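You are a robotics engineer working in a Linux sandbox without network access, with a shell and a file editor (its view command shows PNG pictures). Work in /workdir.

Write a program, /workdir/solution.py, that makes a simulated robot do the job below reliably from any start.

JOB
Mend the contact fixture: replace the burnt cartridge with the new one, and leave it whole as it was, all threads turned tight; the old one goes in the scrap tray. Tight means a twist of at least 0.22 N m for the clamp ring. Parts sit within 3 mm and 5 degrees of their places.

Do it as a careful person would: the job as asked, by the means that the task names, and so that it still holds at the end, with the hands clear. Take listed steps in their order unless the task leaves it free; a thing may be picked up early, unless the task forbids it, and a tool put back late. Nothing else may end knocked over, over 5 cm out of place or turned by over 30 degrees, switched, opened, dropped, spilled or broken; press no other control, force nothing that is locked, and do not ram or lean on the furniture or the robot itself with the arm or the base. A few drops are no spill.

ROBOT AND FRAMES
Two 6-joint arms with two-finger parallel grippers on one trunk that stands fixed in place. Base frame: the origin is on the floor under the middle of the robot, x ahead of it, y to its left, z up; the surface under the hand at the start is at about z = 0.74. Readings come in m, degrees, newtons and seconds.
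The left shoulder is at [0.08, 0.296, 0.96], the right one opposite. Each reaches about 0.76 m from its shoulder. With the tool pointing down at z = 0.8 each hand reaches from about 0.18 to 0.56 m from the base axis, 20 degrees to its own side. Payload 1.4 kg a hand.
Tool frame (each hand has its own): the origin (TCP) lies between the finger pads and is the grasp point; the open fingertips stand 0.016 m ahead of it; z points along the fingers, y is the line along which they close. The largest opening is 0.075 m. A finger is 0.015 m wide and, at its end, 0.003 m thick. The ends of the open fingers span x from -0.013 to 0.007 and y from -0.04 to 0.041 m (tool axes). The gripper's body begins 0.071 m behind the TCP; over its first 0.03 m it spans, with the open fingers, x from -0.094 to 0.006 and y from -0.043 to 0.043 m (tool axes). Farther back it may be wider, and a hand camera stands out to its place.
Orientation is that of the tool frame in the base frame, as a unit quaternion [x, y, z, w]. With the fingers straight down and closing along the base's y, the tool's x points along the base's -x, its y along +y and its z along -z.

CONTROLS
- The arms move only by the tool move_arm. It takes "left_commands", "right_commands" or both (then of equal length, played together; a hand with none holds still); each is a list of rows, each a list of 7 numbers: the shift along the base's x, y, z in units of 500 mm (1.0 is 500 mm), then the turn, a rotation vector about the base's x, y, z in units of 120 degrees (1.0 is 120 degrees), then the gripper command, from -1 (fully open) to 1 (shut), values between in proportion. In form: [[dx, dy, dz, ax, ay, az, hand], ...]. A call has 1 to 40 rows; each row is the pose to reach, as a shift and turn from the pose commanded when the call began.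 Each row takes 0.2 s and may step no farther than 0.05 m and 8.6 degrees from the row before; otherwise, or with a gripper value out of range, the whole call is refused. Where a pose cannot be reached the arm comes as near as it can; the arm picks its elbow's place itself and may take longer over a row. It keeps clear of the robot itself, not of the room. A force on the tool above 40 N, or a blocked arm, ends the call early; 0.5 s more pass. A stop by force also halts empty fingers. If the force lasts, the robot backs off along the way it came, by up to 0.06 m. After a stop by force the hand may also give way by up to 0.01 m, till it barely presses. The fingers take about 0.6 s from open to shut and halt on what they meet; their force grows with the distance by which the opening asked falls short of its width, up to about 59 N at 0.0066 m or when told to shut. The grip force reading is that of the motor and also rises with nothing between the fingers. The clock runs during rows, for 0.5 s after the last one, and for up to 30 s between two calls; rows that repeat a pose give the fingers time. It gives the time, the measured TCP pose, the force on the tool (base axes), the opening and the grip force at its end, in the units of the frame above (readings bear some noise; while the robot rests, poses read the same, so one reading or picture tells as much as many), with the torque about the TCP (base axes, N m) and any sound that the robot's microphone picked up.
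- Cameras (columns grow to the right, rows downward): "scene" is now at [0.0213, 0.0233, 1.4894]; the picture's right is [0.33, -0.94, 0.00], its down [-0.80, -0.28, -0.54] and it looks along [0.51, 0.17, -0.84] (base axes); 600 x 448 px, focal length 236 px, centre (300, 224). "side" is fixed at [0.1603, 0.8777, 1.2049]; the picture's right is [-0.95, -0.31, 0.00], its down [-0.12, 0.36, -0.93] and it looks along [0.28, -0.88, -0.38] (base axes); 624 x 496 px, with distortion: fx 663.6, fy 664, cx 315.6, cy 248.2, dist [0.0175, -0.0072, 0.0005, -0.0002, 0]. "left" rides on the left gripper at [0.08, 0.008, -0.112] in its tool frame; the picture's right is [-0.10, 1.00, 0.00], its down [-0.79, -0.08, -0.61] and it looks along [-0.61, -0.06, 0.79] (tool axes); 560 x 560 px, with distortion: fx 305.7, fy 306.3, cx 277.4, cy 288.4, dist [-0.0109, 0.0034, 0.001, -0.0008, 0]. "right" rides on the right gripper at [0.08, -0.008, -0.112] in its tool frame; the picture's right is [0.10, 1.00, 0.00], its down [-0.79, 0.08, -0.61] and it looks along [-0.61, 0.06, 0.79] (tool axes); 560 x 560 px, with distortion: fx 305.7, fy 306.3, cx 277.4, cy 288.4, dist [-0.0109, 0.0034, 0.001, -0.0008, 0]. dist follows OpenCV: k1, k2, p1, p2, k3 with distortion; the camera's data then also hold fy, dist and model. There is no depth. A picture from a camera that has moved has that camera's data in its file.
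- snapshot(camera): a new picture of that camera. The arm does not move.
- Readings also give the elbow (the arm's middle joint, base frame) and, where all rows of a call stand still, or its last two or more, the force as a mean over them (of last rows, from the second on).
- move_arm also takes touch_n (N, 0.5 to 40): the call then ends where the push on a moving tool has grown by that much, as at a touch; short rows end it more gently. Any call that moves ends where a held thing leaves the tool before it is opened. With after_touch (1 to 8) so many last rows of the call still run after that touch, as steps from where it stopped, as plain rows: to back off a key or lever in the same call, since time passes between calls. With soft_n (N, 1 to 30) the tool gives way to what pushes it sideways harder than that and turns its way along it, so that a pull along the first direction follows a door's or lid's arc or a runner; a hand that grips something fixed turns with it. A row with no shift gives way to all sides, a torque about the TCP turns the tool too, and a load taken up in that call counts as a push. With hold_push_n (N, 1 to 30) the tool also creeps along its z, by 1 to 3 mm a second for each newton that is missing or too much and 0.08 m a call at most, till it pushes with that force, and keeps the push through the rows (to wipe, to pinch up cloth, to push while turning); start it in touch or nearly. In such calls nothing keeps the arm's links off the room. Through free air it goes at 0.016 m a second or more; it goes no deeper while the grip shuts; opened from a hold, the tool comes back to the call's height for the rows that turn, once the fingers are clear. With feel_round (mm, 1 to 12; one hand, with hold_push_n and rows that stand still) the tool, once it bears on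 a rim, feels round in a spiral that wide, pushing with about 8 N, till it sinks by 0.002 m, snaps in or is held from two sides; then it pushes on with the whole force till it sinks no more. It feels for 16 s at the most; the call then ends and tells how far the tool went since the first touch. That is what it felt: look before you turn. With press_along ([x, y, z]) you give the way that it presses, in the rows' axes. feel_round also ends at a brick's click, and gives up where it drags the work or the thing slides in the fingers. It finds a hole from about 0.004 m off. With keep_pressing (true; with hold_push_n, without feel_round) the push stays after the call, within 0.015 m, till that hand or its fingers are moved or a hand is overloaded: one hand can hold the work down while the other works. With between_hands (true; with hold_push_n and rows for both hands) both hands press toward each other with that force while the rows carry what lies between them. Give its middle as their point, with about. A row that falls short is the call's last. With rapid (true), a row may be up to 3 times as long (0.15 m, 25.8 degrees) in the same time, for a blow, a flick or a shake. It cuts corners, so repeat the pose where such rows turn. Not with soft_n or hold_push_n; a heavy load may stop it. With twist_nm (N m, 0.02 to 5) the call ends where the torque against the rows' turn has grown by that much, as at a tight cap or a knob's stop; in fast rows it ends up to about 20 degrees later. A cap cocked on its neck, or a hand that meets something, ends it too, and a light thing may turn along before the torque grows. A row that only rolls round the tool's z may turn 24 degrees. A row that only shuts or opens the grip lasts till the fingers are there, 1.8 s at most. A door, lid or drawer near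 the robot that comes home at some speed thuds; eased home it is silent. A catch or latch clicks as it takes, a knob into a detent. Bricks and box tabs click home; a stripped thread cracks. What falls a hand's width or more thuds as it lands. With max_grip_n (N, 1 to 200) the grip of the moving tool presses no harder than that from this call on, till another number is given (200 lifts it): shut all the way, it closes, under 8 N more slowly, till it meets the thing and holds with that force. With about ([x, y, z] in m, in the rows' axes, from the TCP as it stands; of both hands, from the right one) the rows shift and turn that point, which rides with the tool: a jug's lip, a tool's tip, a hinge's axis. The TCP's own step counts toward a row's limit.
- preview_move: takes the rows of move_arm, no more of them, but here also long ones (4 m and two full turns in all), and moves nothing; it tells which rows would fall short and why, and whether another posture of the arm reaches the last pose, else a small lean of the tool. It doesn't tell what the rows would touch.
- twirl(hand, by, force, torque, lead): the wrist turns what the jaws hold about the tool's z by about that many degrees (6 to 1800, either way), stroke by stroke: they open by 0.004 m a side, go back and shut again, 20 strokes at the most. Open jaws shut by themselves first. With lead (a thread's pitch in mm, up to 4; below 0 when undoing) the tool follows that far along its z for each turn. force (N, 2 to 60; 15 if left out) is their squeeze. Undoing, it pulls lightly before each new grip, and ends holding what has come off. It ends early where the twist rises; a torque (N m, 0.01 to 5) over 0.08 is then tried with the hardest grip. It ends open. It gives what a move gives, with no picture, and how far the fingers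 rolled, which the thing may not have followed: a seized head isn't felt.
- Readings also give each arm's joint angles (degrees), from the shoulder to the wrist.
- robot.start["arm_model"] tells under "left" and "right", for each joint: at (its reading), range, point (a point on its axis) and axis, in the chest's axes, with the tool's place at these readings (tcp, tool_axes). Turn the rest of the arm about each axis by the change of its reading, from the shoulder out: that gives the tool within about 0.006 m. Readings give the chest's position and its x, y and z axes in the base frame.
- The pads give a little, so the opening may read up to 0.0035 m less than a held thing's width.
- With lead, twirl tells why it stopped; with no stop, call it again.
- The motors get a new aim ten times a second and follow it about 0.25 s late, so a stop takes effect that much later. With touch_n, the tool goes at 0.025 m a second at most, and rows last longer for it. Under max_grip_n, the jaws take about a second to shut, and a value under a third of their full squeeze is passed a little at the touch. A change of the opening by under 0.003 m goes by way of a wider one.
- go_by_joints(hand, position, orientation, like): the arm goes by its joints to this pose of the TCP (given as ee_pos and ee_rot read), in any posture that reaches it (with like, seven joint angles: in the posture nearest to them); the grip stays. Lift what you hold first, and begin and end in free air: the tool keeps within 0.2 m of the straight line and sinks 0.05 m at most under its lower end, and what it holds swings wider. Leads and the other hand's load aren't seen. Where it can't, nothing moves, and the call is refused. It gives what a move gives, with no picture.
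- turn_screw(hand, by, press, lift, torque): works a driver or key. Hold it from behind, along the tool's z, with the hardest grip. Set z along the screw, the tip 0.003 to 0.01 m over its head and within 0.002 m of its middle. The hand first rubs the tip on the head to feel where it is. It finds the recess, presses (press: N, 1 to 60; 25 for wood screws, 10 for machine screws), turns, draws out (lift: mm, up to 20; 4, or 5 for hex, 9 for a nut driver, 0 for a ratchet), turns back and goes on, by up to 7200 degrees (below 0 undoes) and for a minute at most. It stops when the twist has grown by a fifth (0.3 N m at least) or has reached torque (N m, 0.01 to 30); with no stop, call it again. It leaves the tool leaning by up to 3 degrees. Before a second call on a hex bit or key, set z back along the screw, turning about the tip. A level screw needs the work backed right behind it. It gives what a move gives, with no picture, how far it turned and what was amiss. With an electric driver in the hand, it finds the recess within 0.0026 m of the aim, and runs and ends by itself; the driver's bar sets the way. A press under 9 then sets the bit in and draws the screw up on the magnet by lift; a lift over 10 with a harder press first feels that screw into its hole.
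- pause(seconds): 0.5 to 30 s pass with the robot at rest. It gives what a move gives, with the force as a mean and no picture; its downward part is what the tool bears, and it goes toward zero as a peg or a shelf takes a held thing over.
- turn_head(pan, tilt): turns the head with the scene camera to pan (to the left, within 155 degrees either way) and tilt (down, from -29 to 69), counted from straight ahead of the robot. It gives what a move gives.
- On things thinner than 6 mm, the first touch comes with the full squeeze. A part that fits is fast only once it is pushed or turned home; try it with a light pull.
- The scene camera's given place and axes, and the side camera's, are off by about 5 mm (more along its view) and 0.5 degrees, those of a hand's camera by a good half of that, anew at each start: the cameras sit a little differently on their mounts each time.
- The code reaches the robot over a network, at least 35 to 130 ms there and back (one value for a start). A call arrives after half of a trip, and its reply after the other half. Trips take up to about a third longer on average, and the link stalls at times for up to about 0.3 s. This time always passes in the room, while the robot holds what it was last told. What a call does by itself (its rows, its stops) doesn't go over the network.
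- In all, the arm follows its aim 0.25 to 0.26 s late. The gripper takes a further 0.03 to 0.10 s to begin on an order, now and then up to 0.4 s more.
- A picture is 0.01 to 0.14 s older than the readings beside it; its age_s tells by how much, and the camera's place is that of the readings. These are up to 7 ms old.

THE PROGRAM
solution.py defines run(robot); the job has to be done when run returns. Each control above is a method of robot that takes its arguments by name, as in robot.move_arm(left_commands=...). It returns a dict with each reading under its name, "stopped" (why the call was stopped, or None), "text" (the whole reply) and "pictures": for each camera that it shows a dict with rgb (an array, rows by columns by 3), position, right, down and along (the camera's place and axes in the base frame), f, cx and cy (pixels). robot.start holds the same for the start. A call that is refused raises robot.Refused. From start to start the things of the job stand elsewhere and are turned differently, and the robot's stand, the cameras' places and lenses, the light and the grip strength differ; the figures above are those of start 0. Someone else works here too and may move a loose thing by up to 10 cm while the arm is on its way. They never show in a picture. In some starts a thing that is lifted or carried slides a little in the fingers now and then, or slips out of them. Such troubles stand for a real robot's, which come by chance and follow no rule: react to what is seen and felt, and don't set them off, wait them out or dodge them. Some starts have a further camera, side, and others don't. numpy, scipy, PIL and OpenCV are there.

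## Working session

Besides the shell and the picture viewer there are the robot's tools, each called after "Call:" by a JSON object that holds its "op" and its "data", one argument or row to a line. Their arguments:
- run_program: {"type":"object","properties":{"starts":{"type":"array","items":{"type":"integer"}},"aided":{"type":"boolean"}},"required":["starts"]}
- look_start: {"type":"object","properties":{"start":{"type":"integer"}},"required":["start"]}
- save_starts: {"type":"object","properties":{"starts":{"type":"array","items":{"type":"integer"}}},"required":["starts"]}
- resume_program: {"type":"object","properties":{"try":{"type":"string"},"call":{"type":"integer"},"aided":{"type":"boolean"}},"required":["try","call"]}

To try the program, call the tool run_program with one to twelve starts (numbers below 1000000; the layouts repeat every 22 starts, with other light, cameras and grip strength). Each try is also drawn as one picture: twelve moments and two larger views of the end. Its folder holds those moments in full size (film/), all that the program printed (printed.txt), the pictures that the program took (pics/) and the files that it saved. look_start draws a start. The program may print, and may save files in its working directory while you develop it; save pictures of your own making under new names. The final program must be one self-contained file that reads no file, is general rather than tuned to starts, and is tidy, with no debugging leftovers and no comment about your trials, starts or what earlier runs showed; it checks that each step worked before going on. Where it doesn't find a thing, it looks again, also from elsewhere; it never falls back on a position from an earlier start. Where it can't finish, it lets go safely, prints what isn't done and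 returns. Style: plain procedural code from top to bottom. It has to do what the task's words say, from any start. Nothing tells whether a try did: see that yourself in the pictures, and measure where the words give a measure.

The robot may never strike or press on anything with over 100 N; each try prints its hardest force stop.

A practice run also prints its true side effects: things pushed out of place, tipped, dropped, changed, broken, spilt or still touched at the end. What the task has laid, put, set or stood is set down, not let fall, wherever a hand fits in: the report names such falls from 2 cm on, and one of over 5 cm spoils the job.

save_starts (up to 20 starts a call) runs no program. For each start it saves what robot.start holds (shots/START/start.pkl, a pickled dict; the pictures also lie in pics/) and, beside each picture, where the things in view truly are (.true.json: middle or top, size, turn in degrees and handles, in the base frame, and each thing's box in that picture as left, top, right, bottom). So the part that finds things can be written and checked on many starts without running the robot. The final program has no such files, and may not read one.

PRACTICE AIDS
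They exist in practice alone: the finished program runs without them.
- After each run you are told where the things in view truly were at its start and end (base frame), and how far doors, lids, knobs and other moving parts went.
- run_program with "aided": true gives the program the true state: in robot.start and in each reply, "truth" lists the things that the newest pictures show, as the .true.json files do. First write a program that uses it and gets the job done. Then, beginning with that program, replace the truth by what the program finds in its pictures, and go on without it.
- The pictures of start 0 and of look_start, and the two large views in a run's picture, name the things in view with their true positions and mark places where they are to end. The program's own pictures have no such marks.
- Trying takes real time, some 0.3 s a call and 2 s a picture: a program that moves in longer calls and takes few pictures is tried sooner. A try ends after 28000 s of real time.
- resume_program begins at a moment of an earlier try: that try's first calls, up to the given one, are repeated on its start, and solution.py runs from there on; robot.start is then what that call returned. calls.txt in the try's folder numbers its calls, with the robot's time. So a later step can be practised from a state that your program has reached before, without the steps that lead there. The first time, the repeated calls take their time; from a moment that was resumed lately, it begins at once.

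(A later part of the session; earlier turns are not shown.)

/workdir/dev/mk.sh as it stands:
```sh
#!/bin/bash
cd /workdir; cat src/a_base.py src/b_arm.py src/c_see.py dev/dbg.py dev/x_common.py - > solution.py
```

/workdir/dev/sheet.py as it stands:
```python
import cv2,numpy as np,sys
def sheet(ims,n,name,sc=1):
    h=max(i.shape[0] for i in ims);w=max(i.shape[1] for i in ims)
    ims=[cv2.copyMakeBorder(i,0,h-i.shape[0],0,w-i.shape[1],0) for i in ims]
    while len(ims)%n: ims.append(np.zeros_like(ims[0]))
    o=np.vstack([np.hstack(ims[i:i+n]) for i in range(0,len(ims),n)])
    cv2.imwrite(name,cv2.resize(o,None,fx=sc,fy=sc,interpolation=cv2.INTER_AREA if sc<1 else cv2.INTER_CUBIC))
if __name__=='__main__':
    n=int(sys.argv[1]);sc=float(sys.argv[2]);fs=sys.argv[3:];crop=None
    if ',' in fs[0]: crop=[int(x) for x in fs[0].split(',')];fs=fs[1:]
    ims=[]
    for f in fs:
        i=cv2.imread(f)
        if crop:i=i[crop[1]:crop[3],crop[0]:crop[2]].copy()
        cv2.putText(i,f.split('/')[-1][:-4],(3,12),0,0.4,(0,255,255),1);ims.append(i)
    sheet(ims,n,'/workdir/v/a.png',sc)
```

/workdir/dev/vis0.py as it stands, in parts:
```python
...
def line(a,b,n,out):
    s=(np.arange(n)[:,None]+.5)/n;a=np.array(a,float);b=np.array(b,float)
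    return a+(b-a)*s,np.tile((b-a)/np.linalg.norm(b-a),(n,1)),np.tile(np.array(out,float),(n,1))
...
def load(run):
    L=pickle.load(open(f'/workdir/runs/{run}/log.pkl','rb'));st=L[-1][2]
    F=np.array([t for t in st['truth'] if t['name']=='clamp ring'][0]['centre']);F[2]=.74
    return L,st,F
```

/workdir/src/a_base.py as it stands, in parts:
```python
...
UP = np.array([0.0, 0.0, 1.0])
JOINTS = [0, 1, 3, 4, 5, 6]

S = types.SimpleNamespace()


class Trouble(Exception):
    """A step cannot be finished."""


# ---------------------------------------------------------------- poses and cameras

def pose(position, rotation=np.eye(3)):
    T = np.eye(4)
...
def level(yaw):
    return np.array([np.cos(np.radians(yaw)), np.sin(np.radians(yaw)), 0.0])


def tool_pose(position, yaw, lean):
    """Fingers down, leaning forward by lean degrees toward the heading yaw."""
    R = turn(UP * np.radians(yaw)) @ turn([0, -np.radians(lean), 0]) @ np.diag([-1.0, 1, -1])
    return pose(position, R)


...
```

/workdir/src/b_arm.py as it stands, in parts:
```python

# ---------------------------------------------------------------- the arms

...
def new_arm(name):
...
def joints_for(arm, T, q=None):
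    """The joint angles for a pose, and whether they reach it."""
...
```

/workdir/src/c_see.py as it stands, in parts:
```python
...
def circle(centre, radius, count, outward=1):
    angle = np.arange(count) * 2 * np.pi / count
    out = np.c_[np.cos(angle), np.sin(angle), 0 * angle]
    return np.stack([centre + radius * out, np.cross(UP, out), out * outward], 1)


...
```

Call:
{"op": "run_program", "data": {
  "starts": [2,5],
  "aided": true
}}

```text
start 2: the program ran to its end; ended at 144 s after 132 calls; force stops 0; side effects: none; picture: runs/010_start2/film.png
truly, at the start (base frame, m): new cartridge middle [0.388, -0.041, 0.76], turned -151.0 degrees; guide barrel middle [0.48, 0.0, 0.814], turned -90.0 degrees; clamp ring middle [0.48, 0.0, 0.79], turned -90.0 degrees; scrap tray top [0.49, 0.2, 0.744], turned -90.0 degrees; scrap tray middle [0.49, 0.2, 0.754], turned -90.0 degrees; spares holder middle [0.49, -0.18, 0.749], turned -90.0 degrees
truly, at the end (base frame, m): new cartridge middle [0.388, -0.041, 0.76], turned -151.0 degrees; guide barrel middle [0.48, 0.0, 0.814], turned -90.0 degrees; clamp ring middle [0.48, 0.0, 0.79], turned -90.0 degrees; scrap tray top [0.49, 0.2, 0.744], turned -90.0 degrees; scrap tray middle [0.49, 0.2, 0.754], turned -90.0 degrees; spares holder middle [0.49, -0.18, 0.749], turned -90.0 degrees; leaflet middle [0.855, -0.013, 0.873], turned -88.0 degrees; first repair tote middle [0.76, 0.46, 0.777], turned -90.0 degrees

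start 5: the program ran to its end; ended at 135 s after 132 calls; force stops 0; side effects: none; picture: runs/010_start5/film.png
truly, at the start (base frame, m): new cartridge middle [0.488, -0.011, 0.76], turned -139.0 degrees; guide barrel middle [0.48, -0.1, 0.814], turned -90.0 degrees; clamp ring middle [0.48, -0.1, 0.79], turned -90.0 degrees; scrap tray top [0.49, 0.1, 0.744], turned -90.0 degrees; scrap tray middle [0.49, 0.1, 0.754], turned -90.0 degrees; spares holder middle [0.49, -0.28, 0.749], turned -90.0 degrees
truly, at the end (base frame, m): new cartridge middle [0.488, -0.011, 0.76], turned -139.0 degrees; guide barrel middle [0.48, -0.1, 0.814], turned -90.0 degrees; clamp ring middle [0.48, -0.1, 0.79], turned -90.0 degrees; scrap tray top [0.49, 0.1, 0.744], turned -90.0 degrees; scrap tray middle [0.49, 0.1, 0.754], turned -90.0 degrees; spares holder middle [0.49, -0.28, 0.749], turned -90.0 degrees; leaflet middle [0.698, -0.09, 0.873], turned -97.0 degrees; first repair tote middle [0.76, 0.36, 0.777], turned -90.0 degrees
```

```bash
cd /workdir; python - <<'E'
import pickle,numpy as np
try:
    import matplotlib;matplotlib.use('Agg');import matplotlib.pyplot as plt;print('mpl')
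except Exception as e:print(e);plt=None
import cv2
W=260;H=200;rows=[]
for s in(2,5):
    D=pickle.load(open(f'runs/010_start{s}/fr.pkl','rb'))
    for h in('left','right'):
        c=np.degrees([d[h][0] for d in D]);q=np.degrees([d[h][1] for d in D]);row=[]
        for j in range(6):
            im=np.full((H,W,3),255,np.uint8);dq=np.diff(q[:,j]);lag=(c-q)[1:,j]
            cv2.line(im,(0,H//2),(W,H//2),(200,200,200));cv2.line(im,(W//2,0),(W//2,H),(200,200,200))
            for y in(-.5,.5):cv2.line(im,(0,int(H/2-y*80)),(W,int(H/2-y*80)),(230,230,230))
            for i,(a,b) in enumerate(zip(dq,lag)):cv2.circle(im,(int(W/2+a*70),int(H/2-b*80)),2,(0,0,255) if i>=90 else (255,0,0),-1)
            cv2.putText(im,f'{s}{h} j{j}',(3,12),0,.4,(0,0,0));cv2.rectangle(im,(0,0),(W-1,H-1),(0,0,0));row.append(im)
        rows.append(np.hstack(row))
cv2.imwrite('v/a.png',np.vstack(rows))
E
```

```text
No module named 'matplotlib'
```

View /workdir/v/a.png

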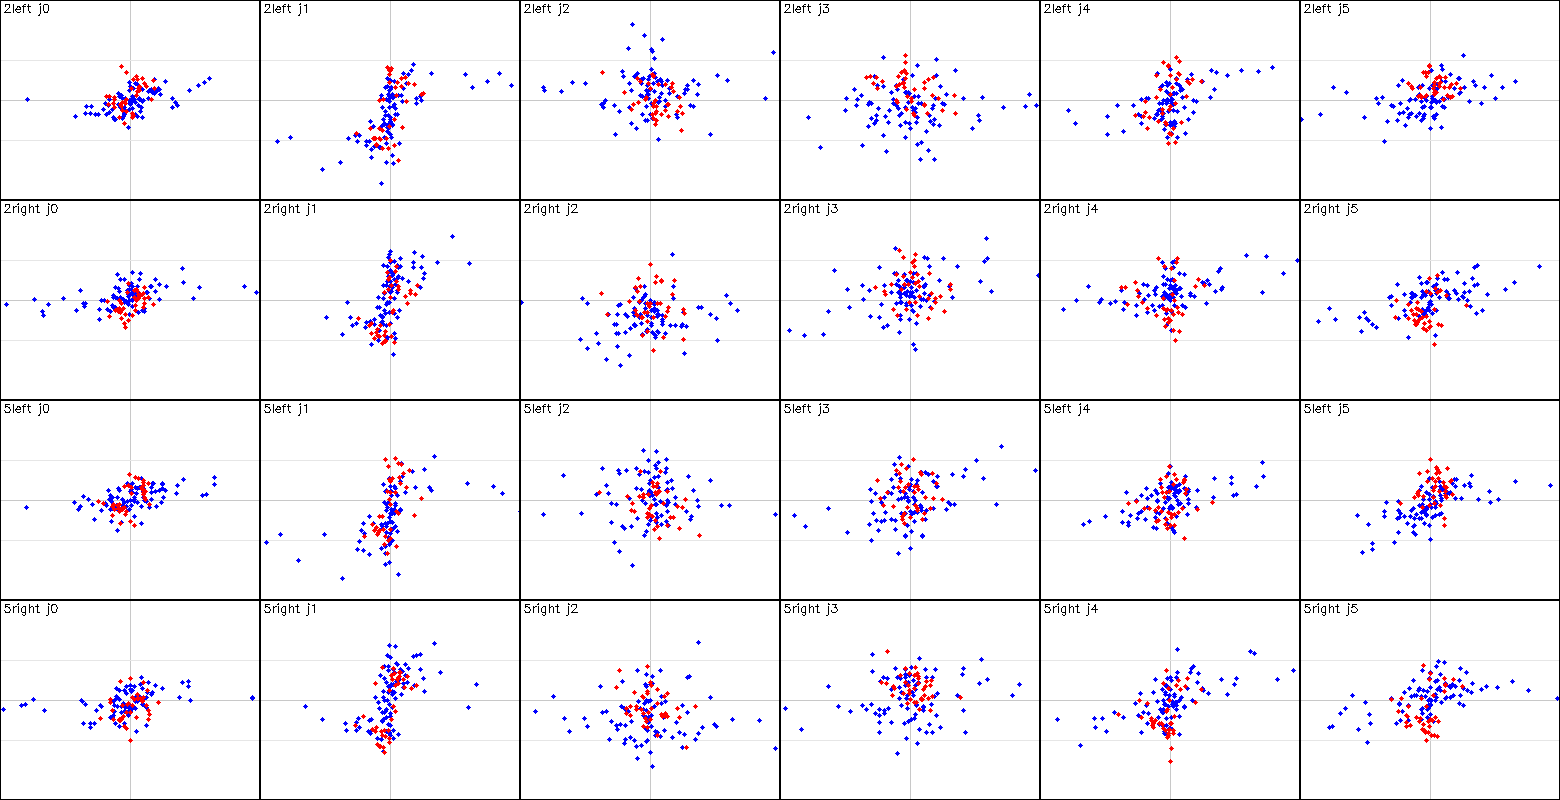

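```bash
cd /workdir; python - <<'E'
import pickle,numpy as np,cv2
np.set_printoptions(precision=2,suppress=True,linewidth=200)
W=260;H=200;rows=[]
for s in(2,5):
    D=pickle.load(open(f'runs/010_start{s}/fr.pkl','rb'))
    for h in('left','right'):
        c=np.degrees([d[h][0] for d in D]);q=np.degrees([d[h][2] for d in D]);row=[]
        q2=np.degrees([d[h][1] for d in D]);print((q2-q).mean(0),(q2-q).std(0))
        for j in range(6):
            im=np.full((H,W,3),255,np.uint8);dq=np.diff(q[:,j]);lag=(c-q)[1:,j]
            cv2.line(im,(0,H//2),(W,H//2),(200,200,200));cv2.line(im,(W//2,0),(W//2,H),(200,200,200))
            for y in(-.5,.5):cv2.line(im,(0,int(H/2-y*80)),(W,int(H/2-y*80)),(230,230,230))
            for i,(a,b) in enumerate(zip(dq,lag)):cv2.circle(im,(int(W/2+a*70),int(H/2-b*80)),2,(0,0,255) if i>=90 else (255,0,0),-1)
            cv2.putText(im,f'{s}{h} j{j}',(3,12),0,.4,(0,0,0));cv2.rectangle(im,(0,0),(W-1,H-1),(0,0,0));row.append(im)
        rows.append(np.hstack(row))
cv2.imwrite('v/a.png',np.vstack(rows))
print(np.c_[c[90:112]-c[90],q[90:112]-c[90]])
E
```

```text
[ 0.03  0.06 -0.1   0.05 -0.01  0.01] [0.04 0.05 0.08 0.09 0.06 0.06]
[-0.04 -0.    0.03 -0.02  0.   -0.  ] [0.03 0.05 0.08 0.08 0.06 0.06]
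[ 0.   -0.02  0.01  0.02 -0.    0.  ] [0.04 0.05 0.08 0.08 0.06 0.05]
[ 0.01 -0.   -0.02  0.02 -0.    0.  ] [0.04 0.05 0.07 0.08 0.06 0.06]
[[ 0.    0.    0.    0.    0.    0.   -0.1  -0.12 -0.28  0.18 -0.48 -0.54]
 [-0.15  0.15  0.15  0.15  0.15  0.15 -0.1  -0.02 -0.28  0.28  0.02 -0.04]
 [-0.3   0.3   0.3   0.3   0.3   0.3  -0.1   0.08  0.32  0.38  0.22  0.16]
 [-0.45  0.45  0.45  0.45  0.45  0.45 -0.3   0.08  0.32  0.38  0.22  0.16]
 [-0.6   0.6   0.6   0.6   0.6   0.6  -0.4   0.48  0.52  0.68  0.62  0.46]
 [-0.75  0.75  0.75  0.75  0.75  0.75 -0.6   0.58  0.62  0.48  0.52  0.46]
 [-0.9   0.9   0.9   0.9   0.9   0.9  -0.9   0.68  0.82  0.98  0.72  0.56]
 [-1.05  1.05  1.05  1.05  1.05  1.05 -0.9   0.68  1.02  0.88  0.82  0.86]
 [-1.2   1.2   1.2   1.2   1.2   1.2  -1.2   0.88  1.22  1.08  0.92  0.86]
 [-1.35  1.35  1.35  1.35  1.35  1.35 -1.3   1.08  1.22  1.18  1.12  1.06]
 [-1.2   1.2   1.2   1.5   1.2   1.2  -1.2   1.08  1.22  1.38  1.02  1.16]
 [-1.05  1.05  1.05  1.65  1.05  1.05 -1.1   1.08  1.02  1.58  1.02  1.06]
 [-0.9   0.9   0.9   1.8   0.9   0.9  -1.    1.08  0.62  1.78  1.02  1.06]
 [-0.75  0.75  0.75  1.95  0.75  0.75 -0.7   1.08  0.62  1.88  1.02  0.96]
 [-0.6   0.6   0.6   2.1   0.6   0.6  -0.9   1.08  0.62  1.98  0.62  0.66]
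 [-0.45  0.45  0.45  2.25  0.45  0.45 -0.6   0.98  0.62  1.98  0.62  0.66]
 [-0.3   0.3   0.3   2.4   0.3   0.3  -0.6   0.88  0.52  2.08  0.32  0.26]
 [-0.15  0.15  0.15  2.55  0.15  0.15 -0.4   0.78  0.12  2.38  0.32  0.26]
 [ 0.    0.    0.    2.7   0.    0.   -0.    0.58  0.12  2.38  0.32  0.26]
 [ 0.15 -0.15 -0.15  2.85 -0.15 -0.15  0.2   0.48  0.12  2.38  0.12  0.16]
 [ 0.3  -0.3  -0.3   2.7  -0.3  -0.3   0.5   0.38 -0.48  2.58  0.02  0.16]
 [ 0.45 -0.45 -0.45  2.55 -0.45 -0.45  0.5  -0.12 -0.18  2.28 -0.18  0.06]]
```

View /workdir/v/a.png

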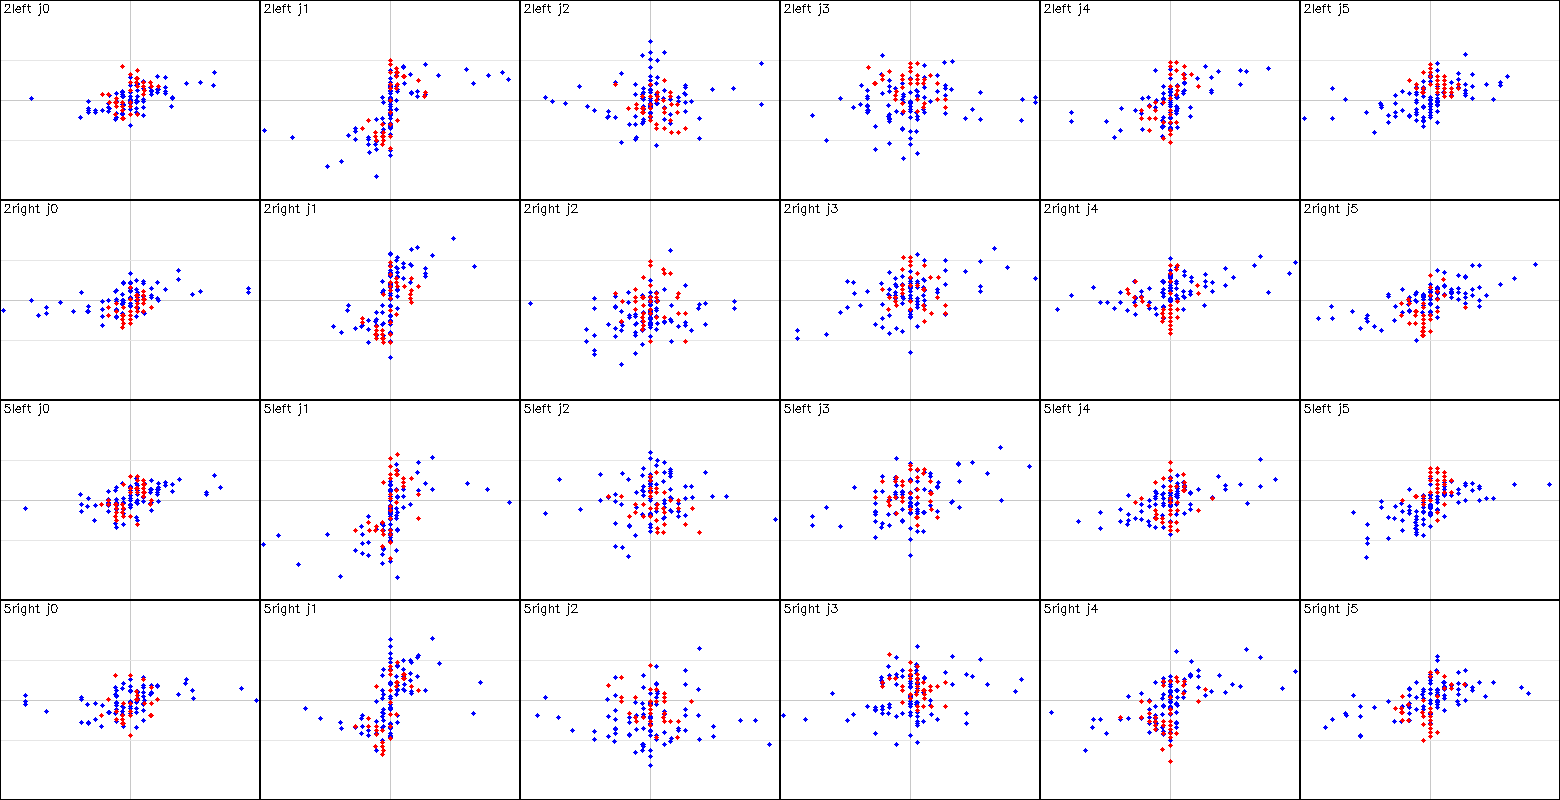

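```bash
cd /workdir; cat > /tmp/r.py <<'E'
exec(open('/workdir/dev/off.py').read())
st=pickle.load(open('/workdir/shots/1/start.pkl','rb'));S.robot=types.SimpleNamespace(start=st);S.now=st
arm=new_arm('right');print(np.degrees(arm.limits).T)
def ok(T,m=4):
    q,r=joints_for(arm,T);return r and (q>arm.limits[:,0]+np.radians(m)).all() and (q<arm.limits[:,1]-np.radians(m)).all(),q
for z in(.755,.775,.81,.87,.92):
    print('z',z)
    for d in(.2,.25,.3,.35,.4,.45,.48,.5,.53,.56,.6,.63):
        L=[l for l in range(-60,91,2) if ok(tool_pose(arm.points[0]*[1,1,0]+level(20)*d+UP*z,20,l))[0]]
        print('  ',d,(min(L),max(L)) if L else None, np.degrees(ok(tool_pose(arm.points[0]*[1,1,0]+level(20)*d+UP*z,20,30))[1]).round())
for d in(.445,.47,.5):
  for l in(22,26,30):
    H=[h for h in range(-130,131,5) if ok(tool_pose(arm.points[0]*[1,1,0]+level(30)*d+UP*.8,30+h,l))[0]];print(d,l,min(H),max(H))
E
python /tmp/r.py
```

```text
[[-148.  -88.    2.  -88.    2. -118.]
 [ 173.  118.  175.   88.  178.  118.]]
z 0.755
   0.2 (-58, 28) [ 20.   3. 171. -25.  90.  -0.]
   0.25 (-48, 40) [ 20.  12. 160. -22.  90.  -0.]
   0.3 (-38, 56) [ 20.  19. 148. -17.  90.  -0.]
   0.35 (-28, 60) [ 20.  25. 136. -12.  90.  -0.]
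   0.4 (-20, 66) [ 20.  32. 123.  -5.  90.  -0.]
   0.45 (-8, 70) [ 20.  40. 109.   1.  90.  -0.]
   0.48 (-2, 74) [20. 45. 99.  6. 90. -0.]
   0.5 (4, 76) [20. 48. 93.  9. 90. -0.]
   0.53 (10, 80) [20. 54. 82. 15. 90. -0.]
   0.56 (18, 84) [20. 60. 68. 21. 90. -0.]
   0.6 (26, 90) [20. 72. 44. 34. 90. -0.]
   0.63 (34, 90) [20. 93.  2. 55. 90. -0.]
z 0.775
   0.2 (-56, 30) [ 20.  -7. 170. -13.  90.  -0.]
   0.25 (-46, 42) [ 20.   5. 159. -14.  90.  -0.]
   0.3 (-36, 56) [ 20.  13. 148. -11.  90.  -0.]
   0.35 (-28, 64) [ 20.  21. 135.  -7.  90.  -0.]
   0.4 (-18, 68) [ 20.  29. 122.  -1.  90.  -0.]
   0.45 (-8, 72) [ 20.  37. 108.   5.  90.  -0.]
   0.48 (-2, 76) [20. 42. 99.  9. 90. -0.]
   0.5 (4, 78) [20. 45. 92. 13. 90. -0.]
   0.53 (10, 82) [20. 51. 81. 18. 90. -0.]
   0.56 (18, 84) [20. 58. 68. 24. 90. -0.]
   0.6 (28, 90) [20. 71. 43. 37. 90. -0.]
   0.63 (34, 90) [20. 91.  2. 57. 90. -0.]
z 0.81
   0.2 (-52, 34) [ 20. -20. 166.   4.  90.  -0.]
   0.25 (-42, 44) [ 20.  -6. 156.  -0.  90.  -0.]
   0.3 (-34, 56) [ 20.   5. 145.  -0.  90.  -0.]
   0.35 (-24, 68) [ 20.  15. 133.   2.  90.  -0.]
   0.4 (-16, 72) [ 20.  23. 120.   6.  90.  -0.]
   0.45 (-6, 76) [ 20.  32. 106.  12.  90.  -0.]
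   0.48 (0, 78) [20. 38. 97. 15. 90. -0.]
   0.5 (4, 80) [20. 41. 90. 18. 90. -0.]
   0.53 (12, 84) [20. 48. 79. 23. 90. -0.]
   0.56 (18, 88) [20. 55. 65. 30. 90. -0.]
   0.6 (28, 90) [20. 69. 38. 43. 90. -0.]
   0.63 (36, 90) [20. 71. 34. 44. 90. -0.]
z 0.87
   0.2 (-42, 48) [ 20. -32. 155.  27.  90.  -0.]
   0.25 (-34, 54) [ 20. -17. 147.  20.  90.  -0.]
   0.3 (-26, 62) [ 20.  -5. 138.  17.  90.  -0.]
   0.35 (-18, 76) [ 20.   6. 127.  17.  90.  -0.]
   0.4 (-10, 80) [ 20.  16. 115.  19.  90.  -0.]
   0.45 (-2, 82) [ 20.  26. 101.  24.  90.  -0.]
   0.48 (4, 84) [20. 32. 91. 27. 90. -0.]
   0.5 (8, 86) [20. 36. 84. 30. 90. -0.]
   0.53 (16, 90) [20. 43. 72. 34. 90. -0.]
   0.56 (22, 90) [20. 52. 58. 41. 90. -0.]
   0.6 (32, 90) [20. 71. 20. 59. 90. -0.]
   0.63 (38, 90) [20. 65. 34. 51. 90. -0.]
z 0.92
   0.2 (-30, 64) [ 20. -35. 145.  41.  90.  -0.]
   0.25 (-22, 64) [ 20. -22. 138.  34.  90.  -0.]
   0.3 (-16, 70) [ 20. -10. 130.  30.  90.  -0.]
   0.35 (-10, 82) [ 20.   1. 119.  29.  90.  -0.]
   0.4 (-4, 86) [ 20.  12. 107.  31.  90.  -0.]
   0.45 (4, 88) [20. 23. 93. 34. 90. -0.]
   0.48 (10, 90) [20. 29. 84. 37. 90. -0.]
   0.5 (14, 90) [20. 34. 76. 40. 90. -0.]
   0.53 (20, 90) [20. 42. 64. 45. 90. -0.]
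   0.56 (26, 90) [20. 52. 46. 52. 90. -0.]
   0.6 (34, 90) [20. 59. 34. 57. 90. -0.]
   0.63 (42, 90) [20. 60. 34. 55. 90. -0.]
0.445 22 -105 105
0.445 26 -105 105
0.445 30 -105 105
0.47 22 -110 110
0.47 26 -105 105
0.47 30 -105 105
0.5 22 -110 110
0.5 26 -105 105
0.5 30 -100 100
```

```bash
cd /workdir; mkdir -p old1; cp -r src dev old1/; python - <<'E'
s=open('src/a_base.py').read()
i=s.index('# ---------------------------------------------------------------- the arms')
s=s[:i].rstrip()+'\n'
s=s.replace('''class Trouble(Exception):
    """A step cannot be finished."""
''','''class Trouble(Exception):
    """A step cannot be finished."""


class Mishap(Trouble):
    """A step went wrong in a way that another try may mend."""
''').replace('JOINTS = [0, 1, 3, 4, 5, 6]\n','JOINTS = [0, 1, 3, 4, 5, 6]\nBENCH = 0.74\n')
s=s.replace('''def tool_pose(''','''def bearing(v):
    return np.degrees(np.arctan2(v[1], v[0]))


def apart(a, b):
    """The distance in plan."""
    return np.linalg.norm((a - b)[..., :2], axis=-1)


def tilt(T):
    return np.degrees(np.arccos(np.clip(T[2, 2], -1, 1)))


def tool_pose(''')
open('src/a_base.py','w').write(s)
E
cat src/a_base.py | tail -30; head -12 src/b_arm.py
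```

```text
    axes = np.array([picture["right"], picture["down"], picture["along"]]).T
    return pose(picture["position"], Rotation.from_matrix(axes).as_matrix())


def lens(picture):
    K = np.array([[picture["f"], 0, picture["cx"]], [0, picture.get("fy", picture["f"]), picture["cy"]], [0, 0, 1.0]])
    return K, np.array(picture.get("dist", np.zeros(5)), float)


def project(picture, camera, points):
    K, (k1, k2, p1, p2, k3) = lens(picture)
    P = (points - camera[:3, 3]) @ camera[:3, :3]
    depth = np.maximum(P[..., 2], 1e-3)
    x, y = np.clip(P[..., 0] / depth, -2, 2), np.clip(P[..., 1] / depth, -2, 2)
    r = x * x + y * y
    return np.stack([K[0, 0] * (x * k + 2 * p1 * x * y + p2 * (r + 2 * x * x)) + K[0, 2],
                     K[1, 1] * (y * k + p1 * (r + 2 * y * y) + 2 * p2 * x * y) + K[1, 2]], -1)


def rays(picture, camera, pixels):
    flat = cv2.undistortPoints(np.asarray(pixels, float).reshape(-1, 1, 2), *lens(picture))[:, 0]
    return unit(np.c_[flat, np.ones(len(flat))]) @ camera[:3, :3].T


def at_height(picture, camera, pixels, z):
    """Where the rays through the pixels meet the level z."""
    d = rays(picture, camera, pixels)
    return camera[:3, 3] + d * ((z - camera[2, 3]) / np.minimum(d[:, 2], -1e-3))[:, None]


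# ---------------------------------------------------------------- the arms

def command(name, **arguments):
    reply = getattr(S.robot, name)(**arguments)
    S.now.update({key: value for key, value in reply.items() if key != "pictures"})
    return reply


def read_pose(arm):
    return pose(S.now[arm.name + "_ee_pos"], Rotation.from_quat(S.now[arm.name + "_ee_rot"]).as_matrix())
Traceback (most recent call last):
  File "<stdin>", line 2, in <module>
ValueError: substring not found
```

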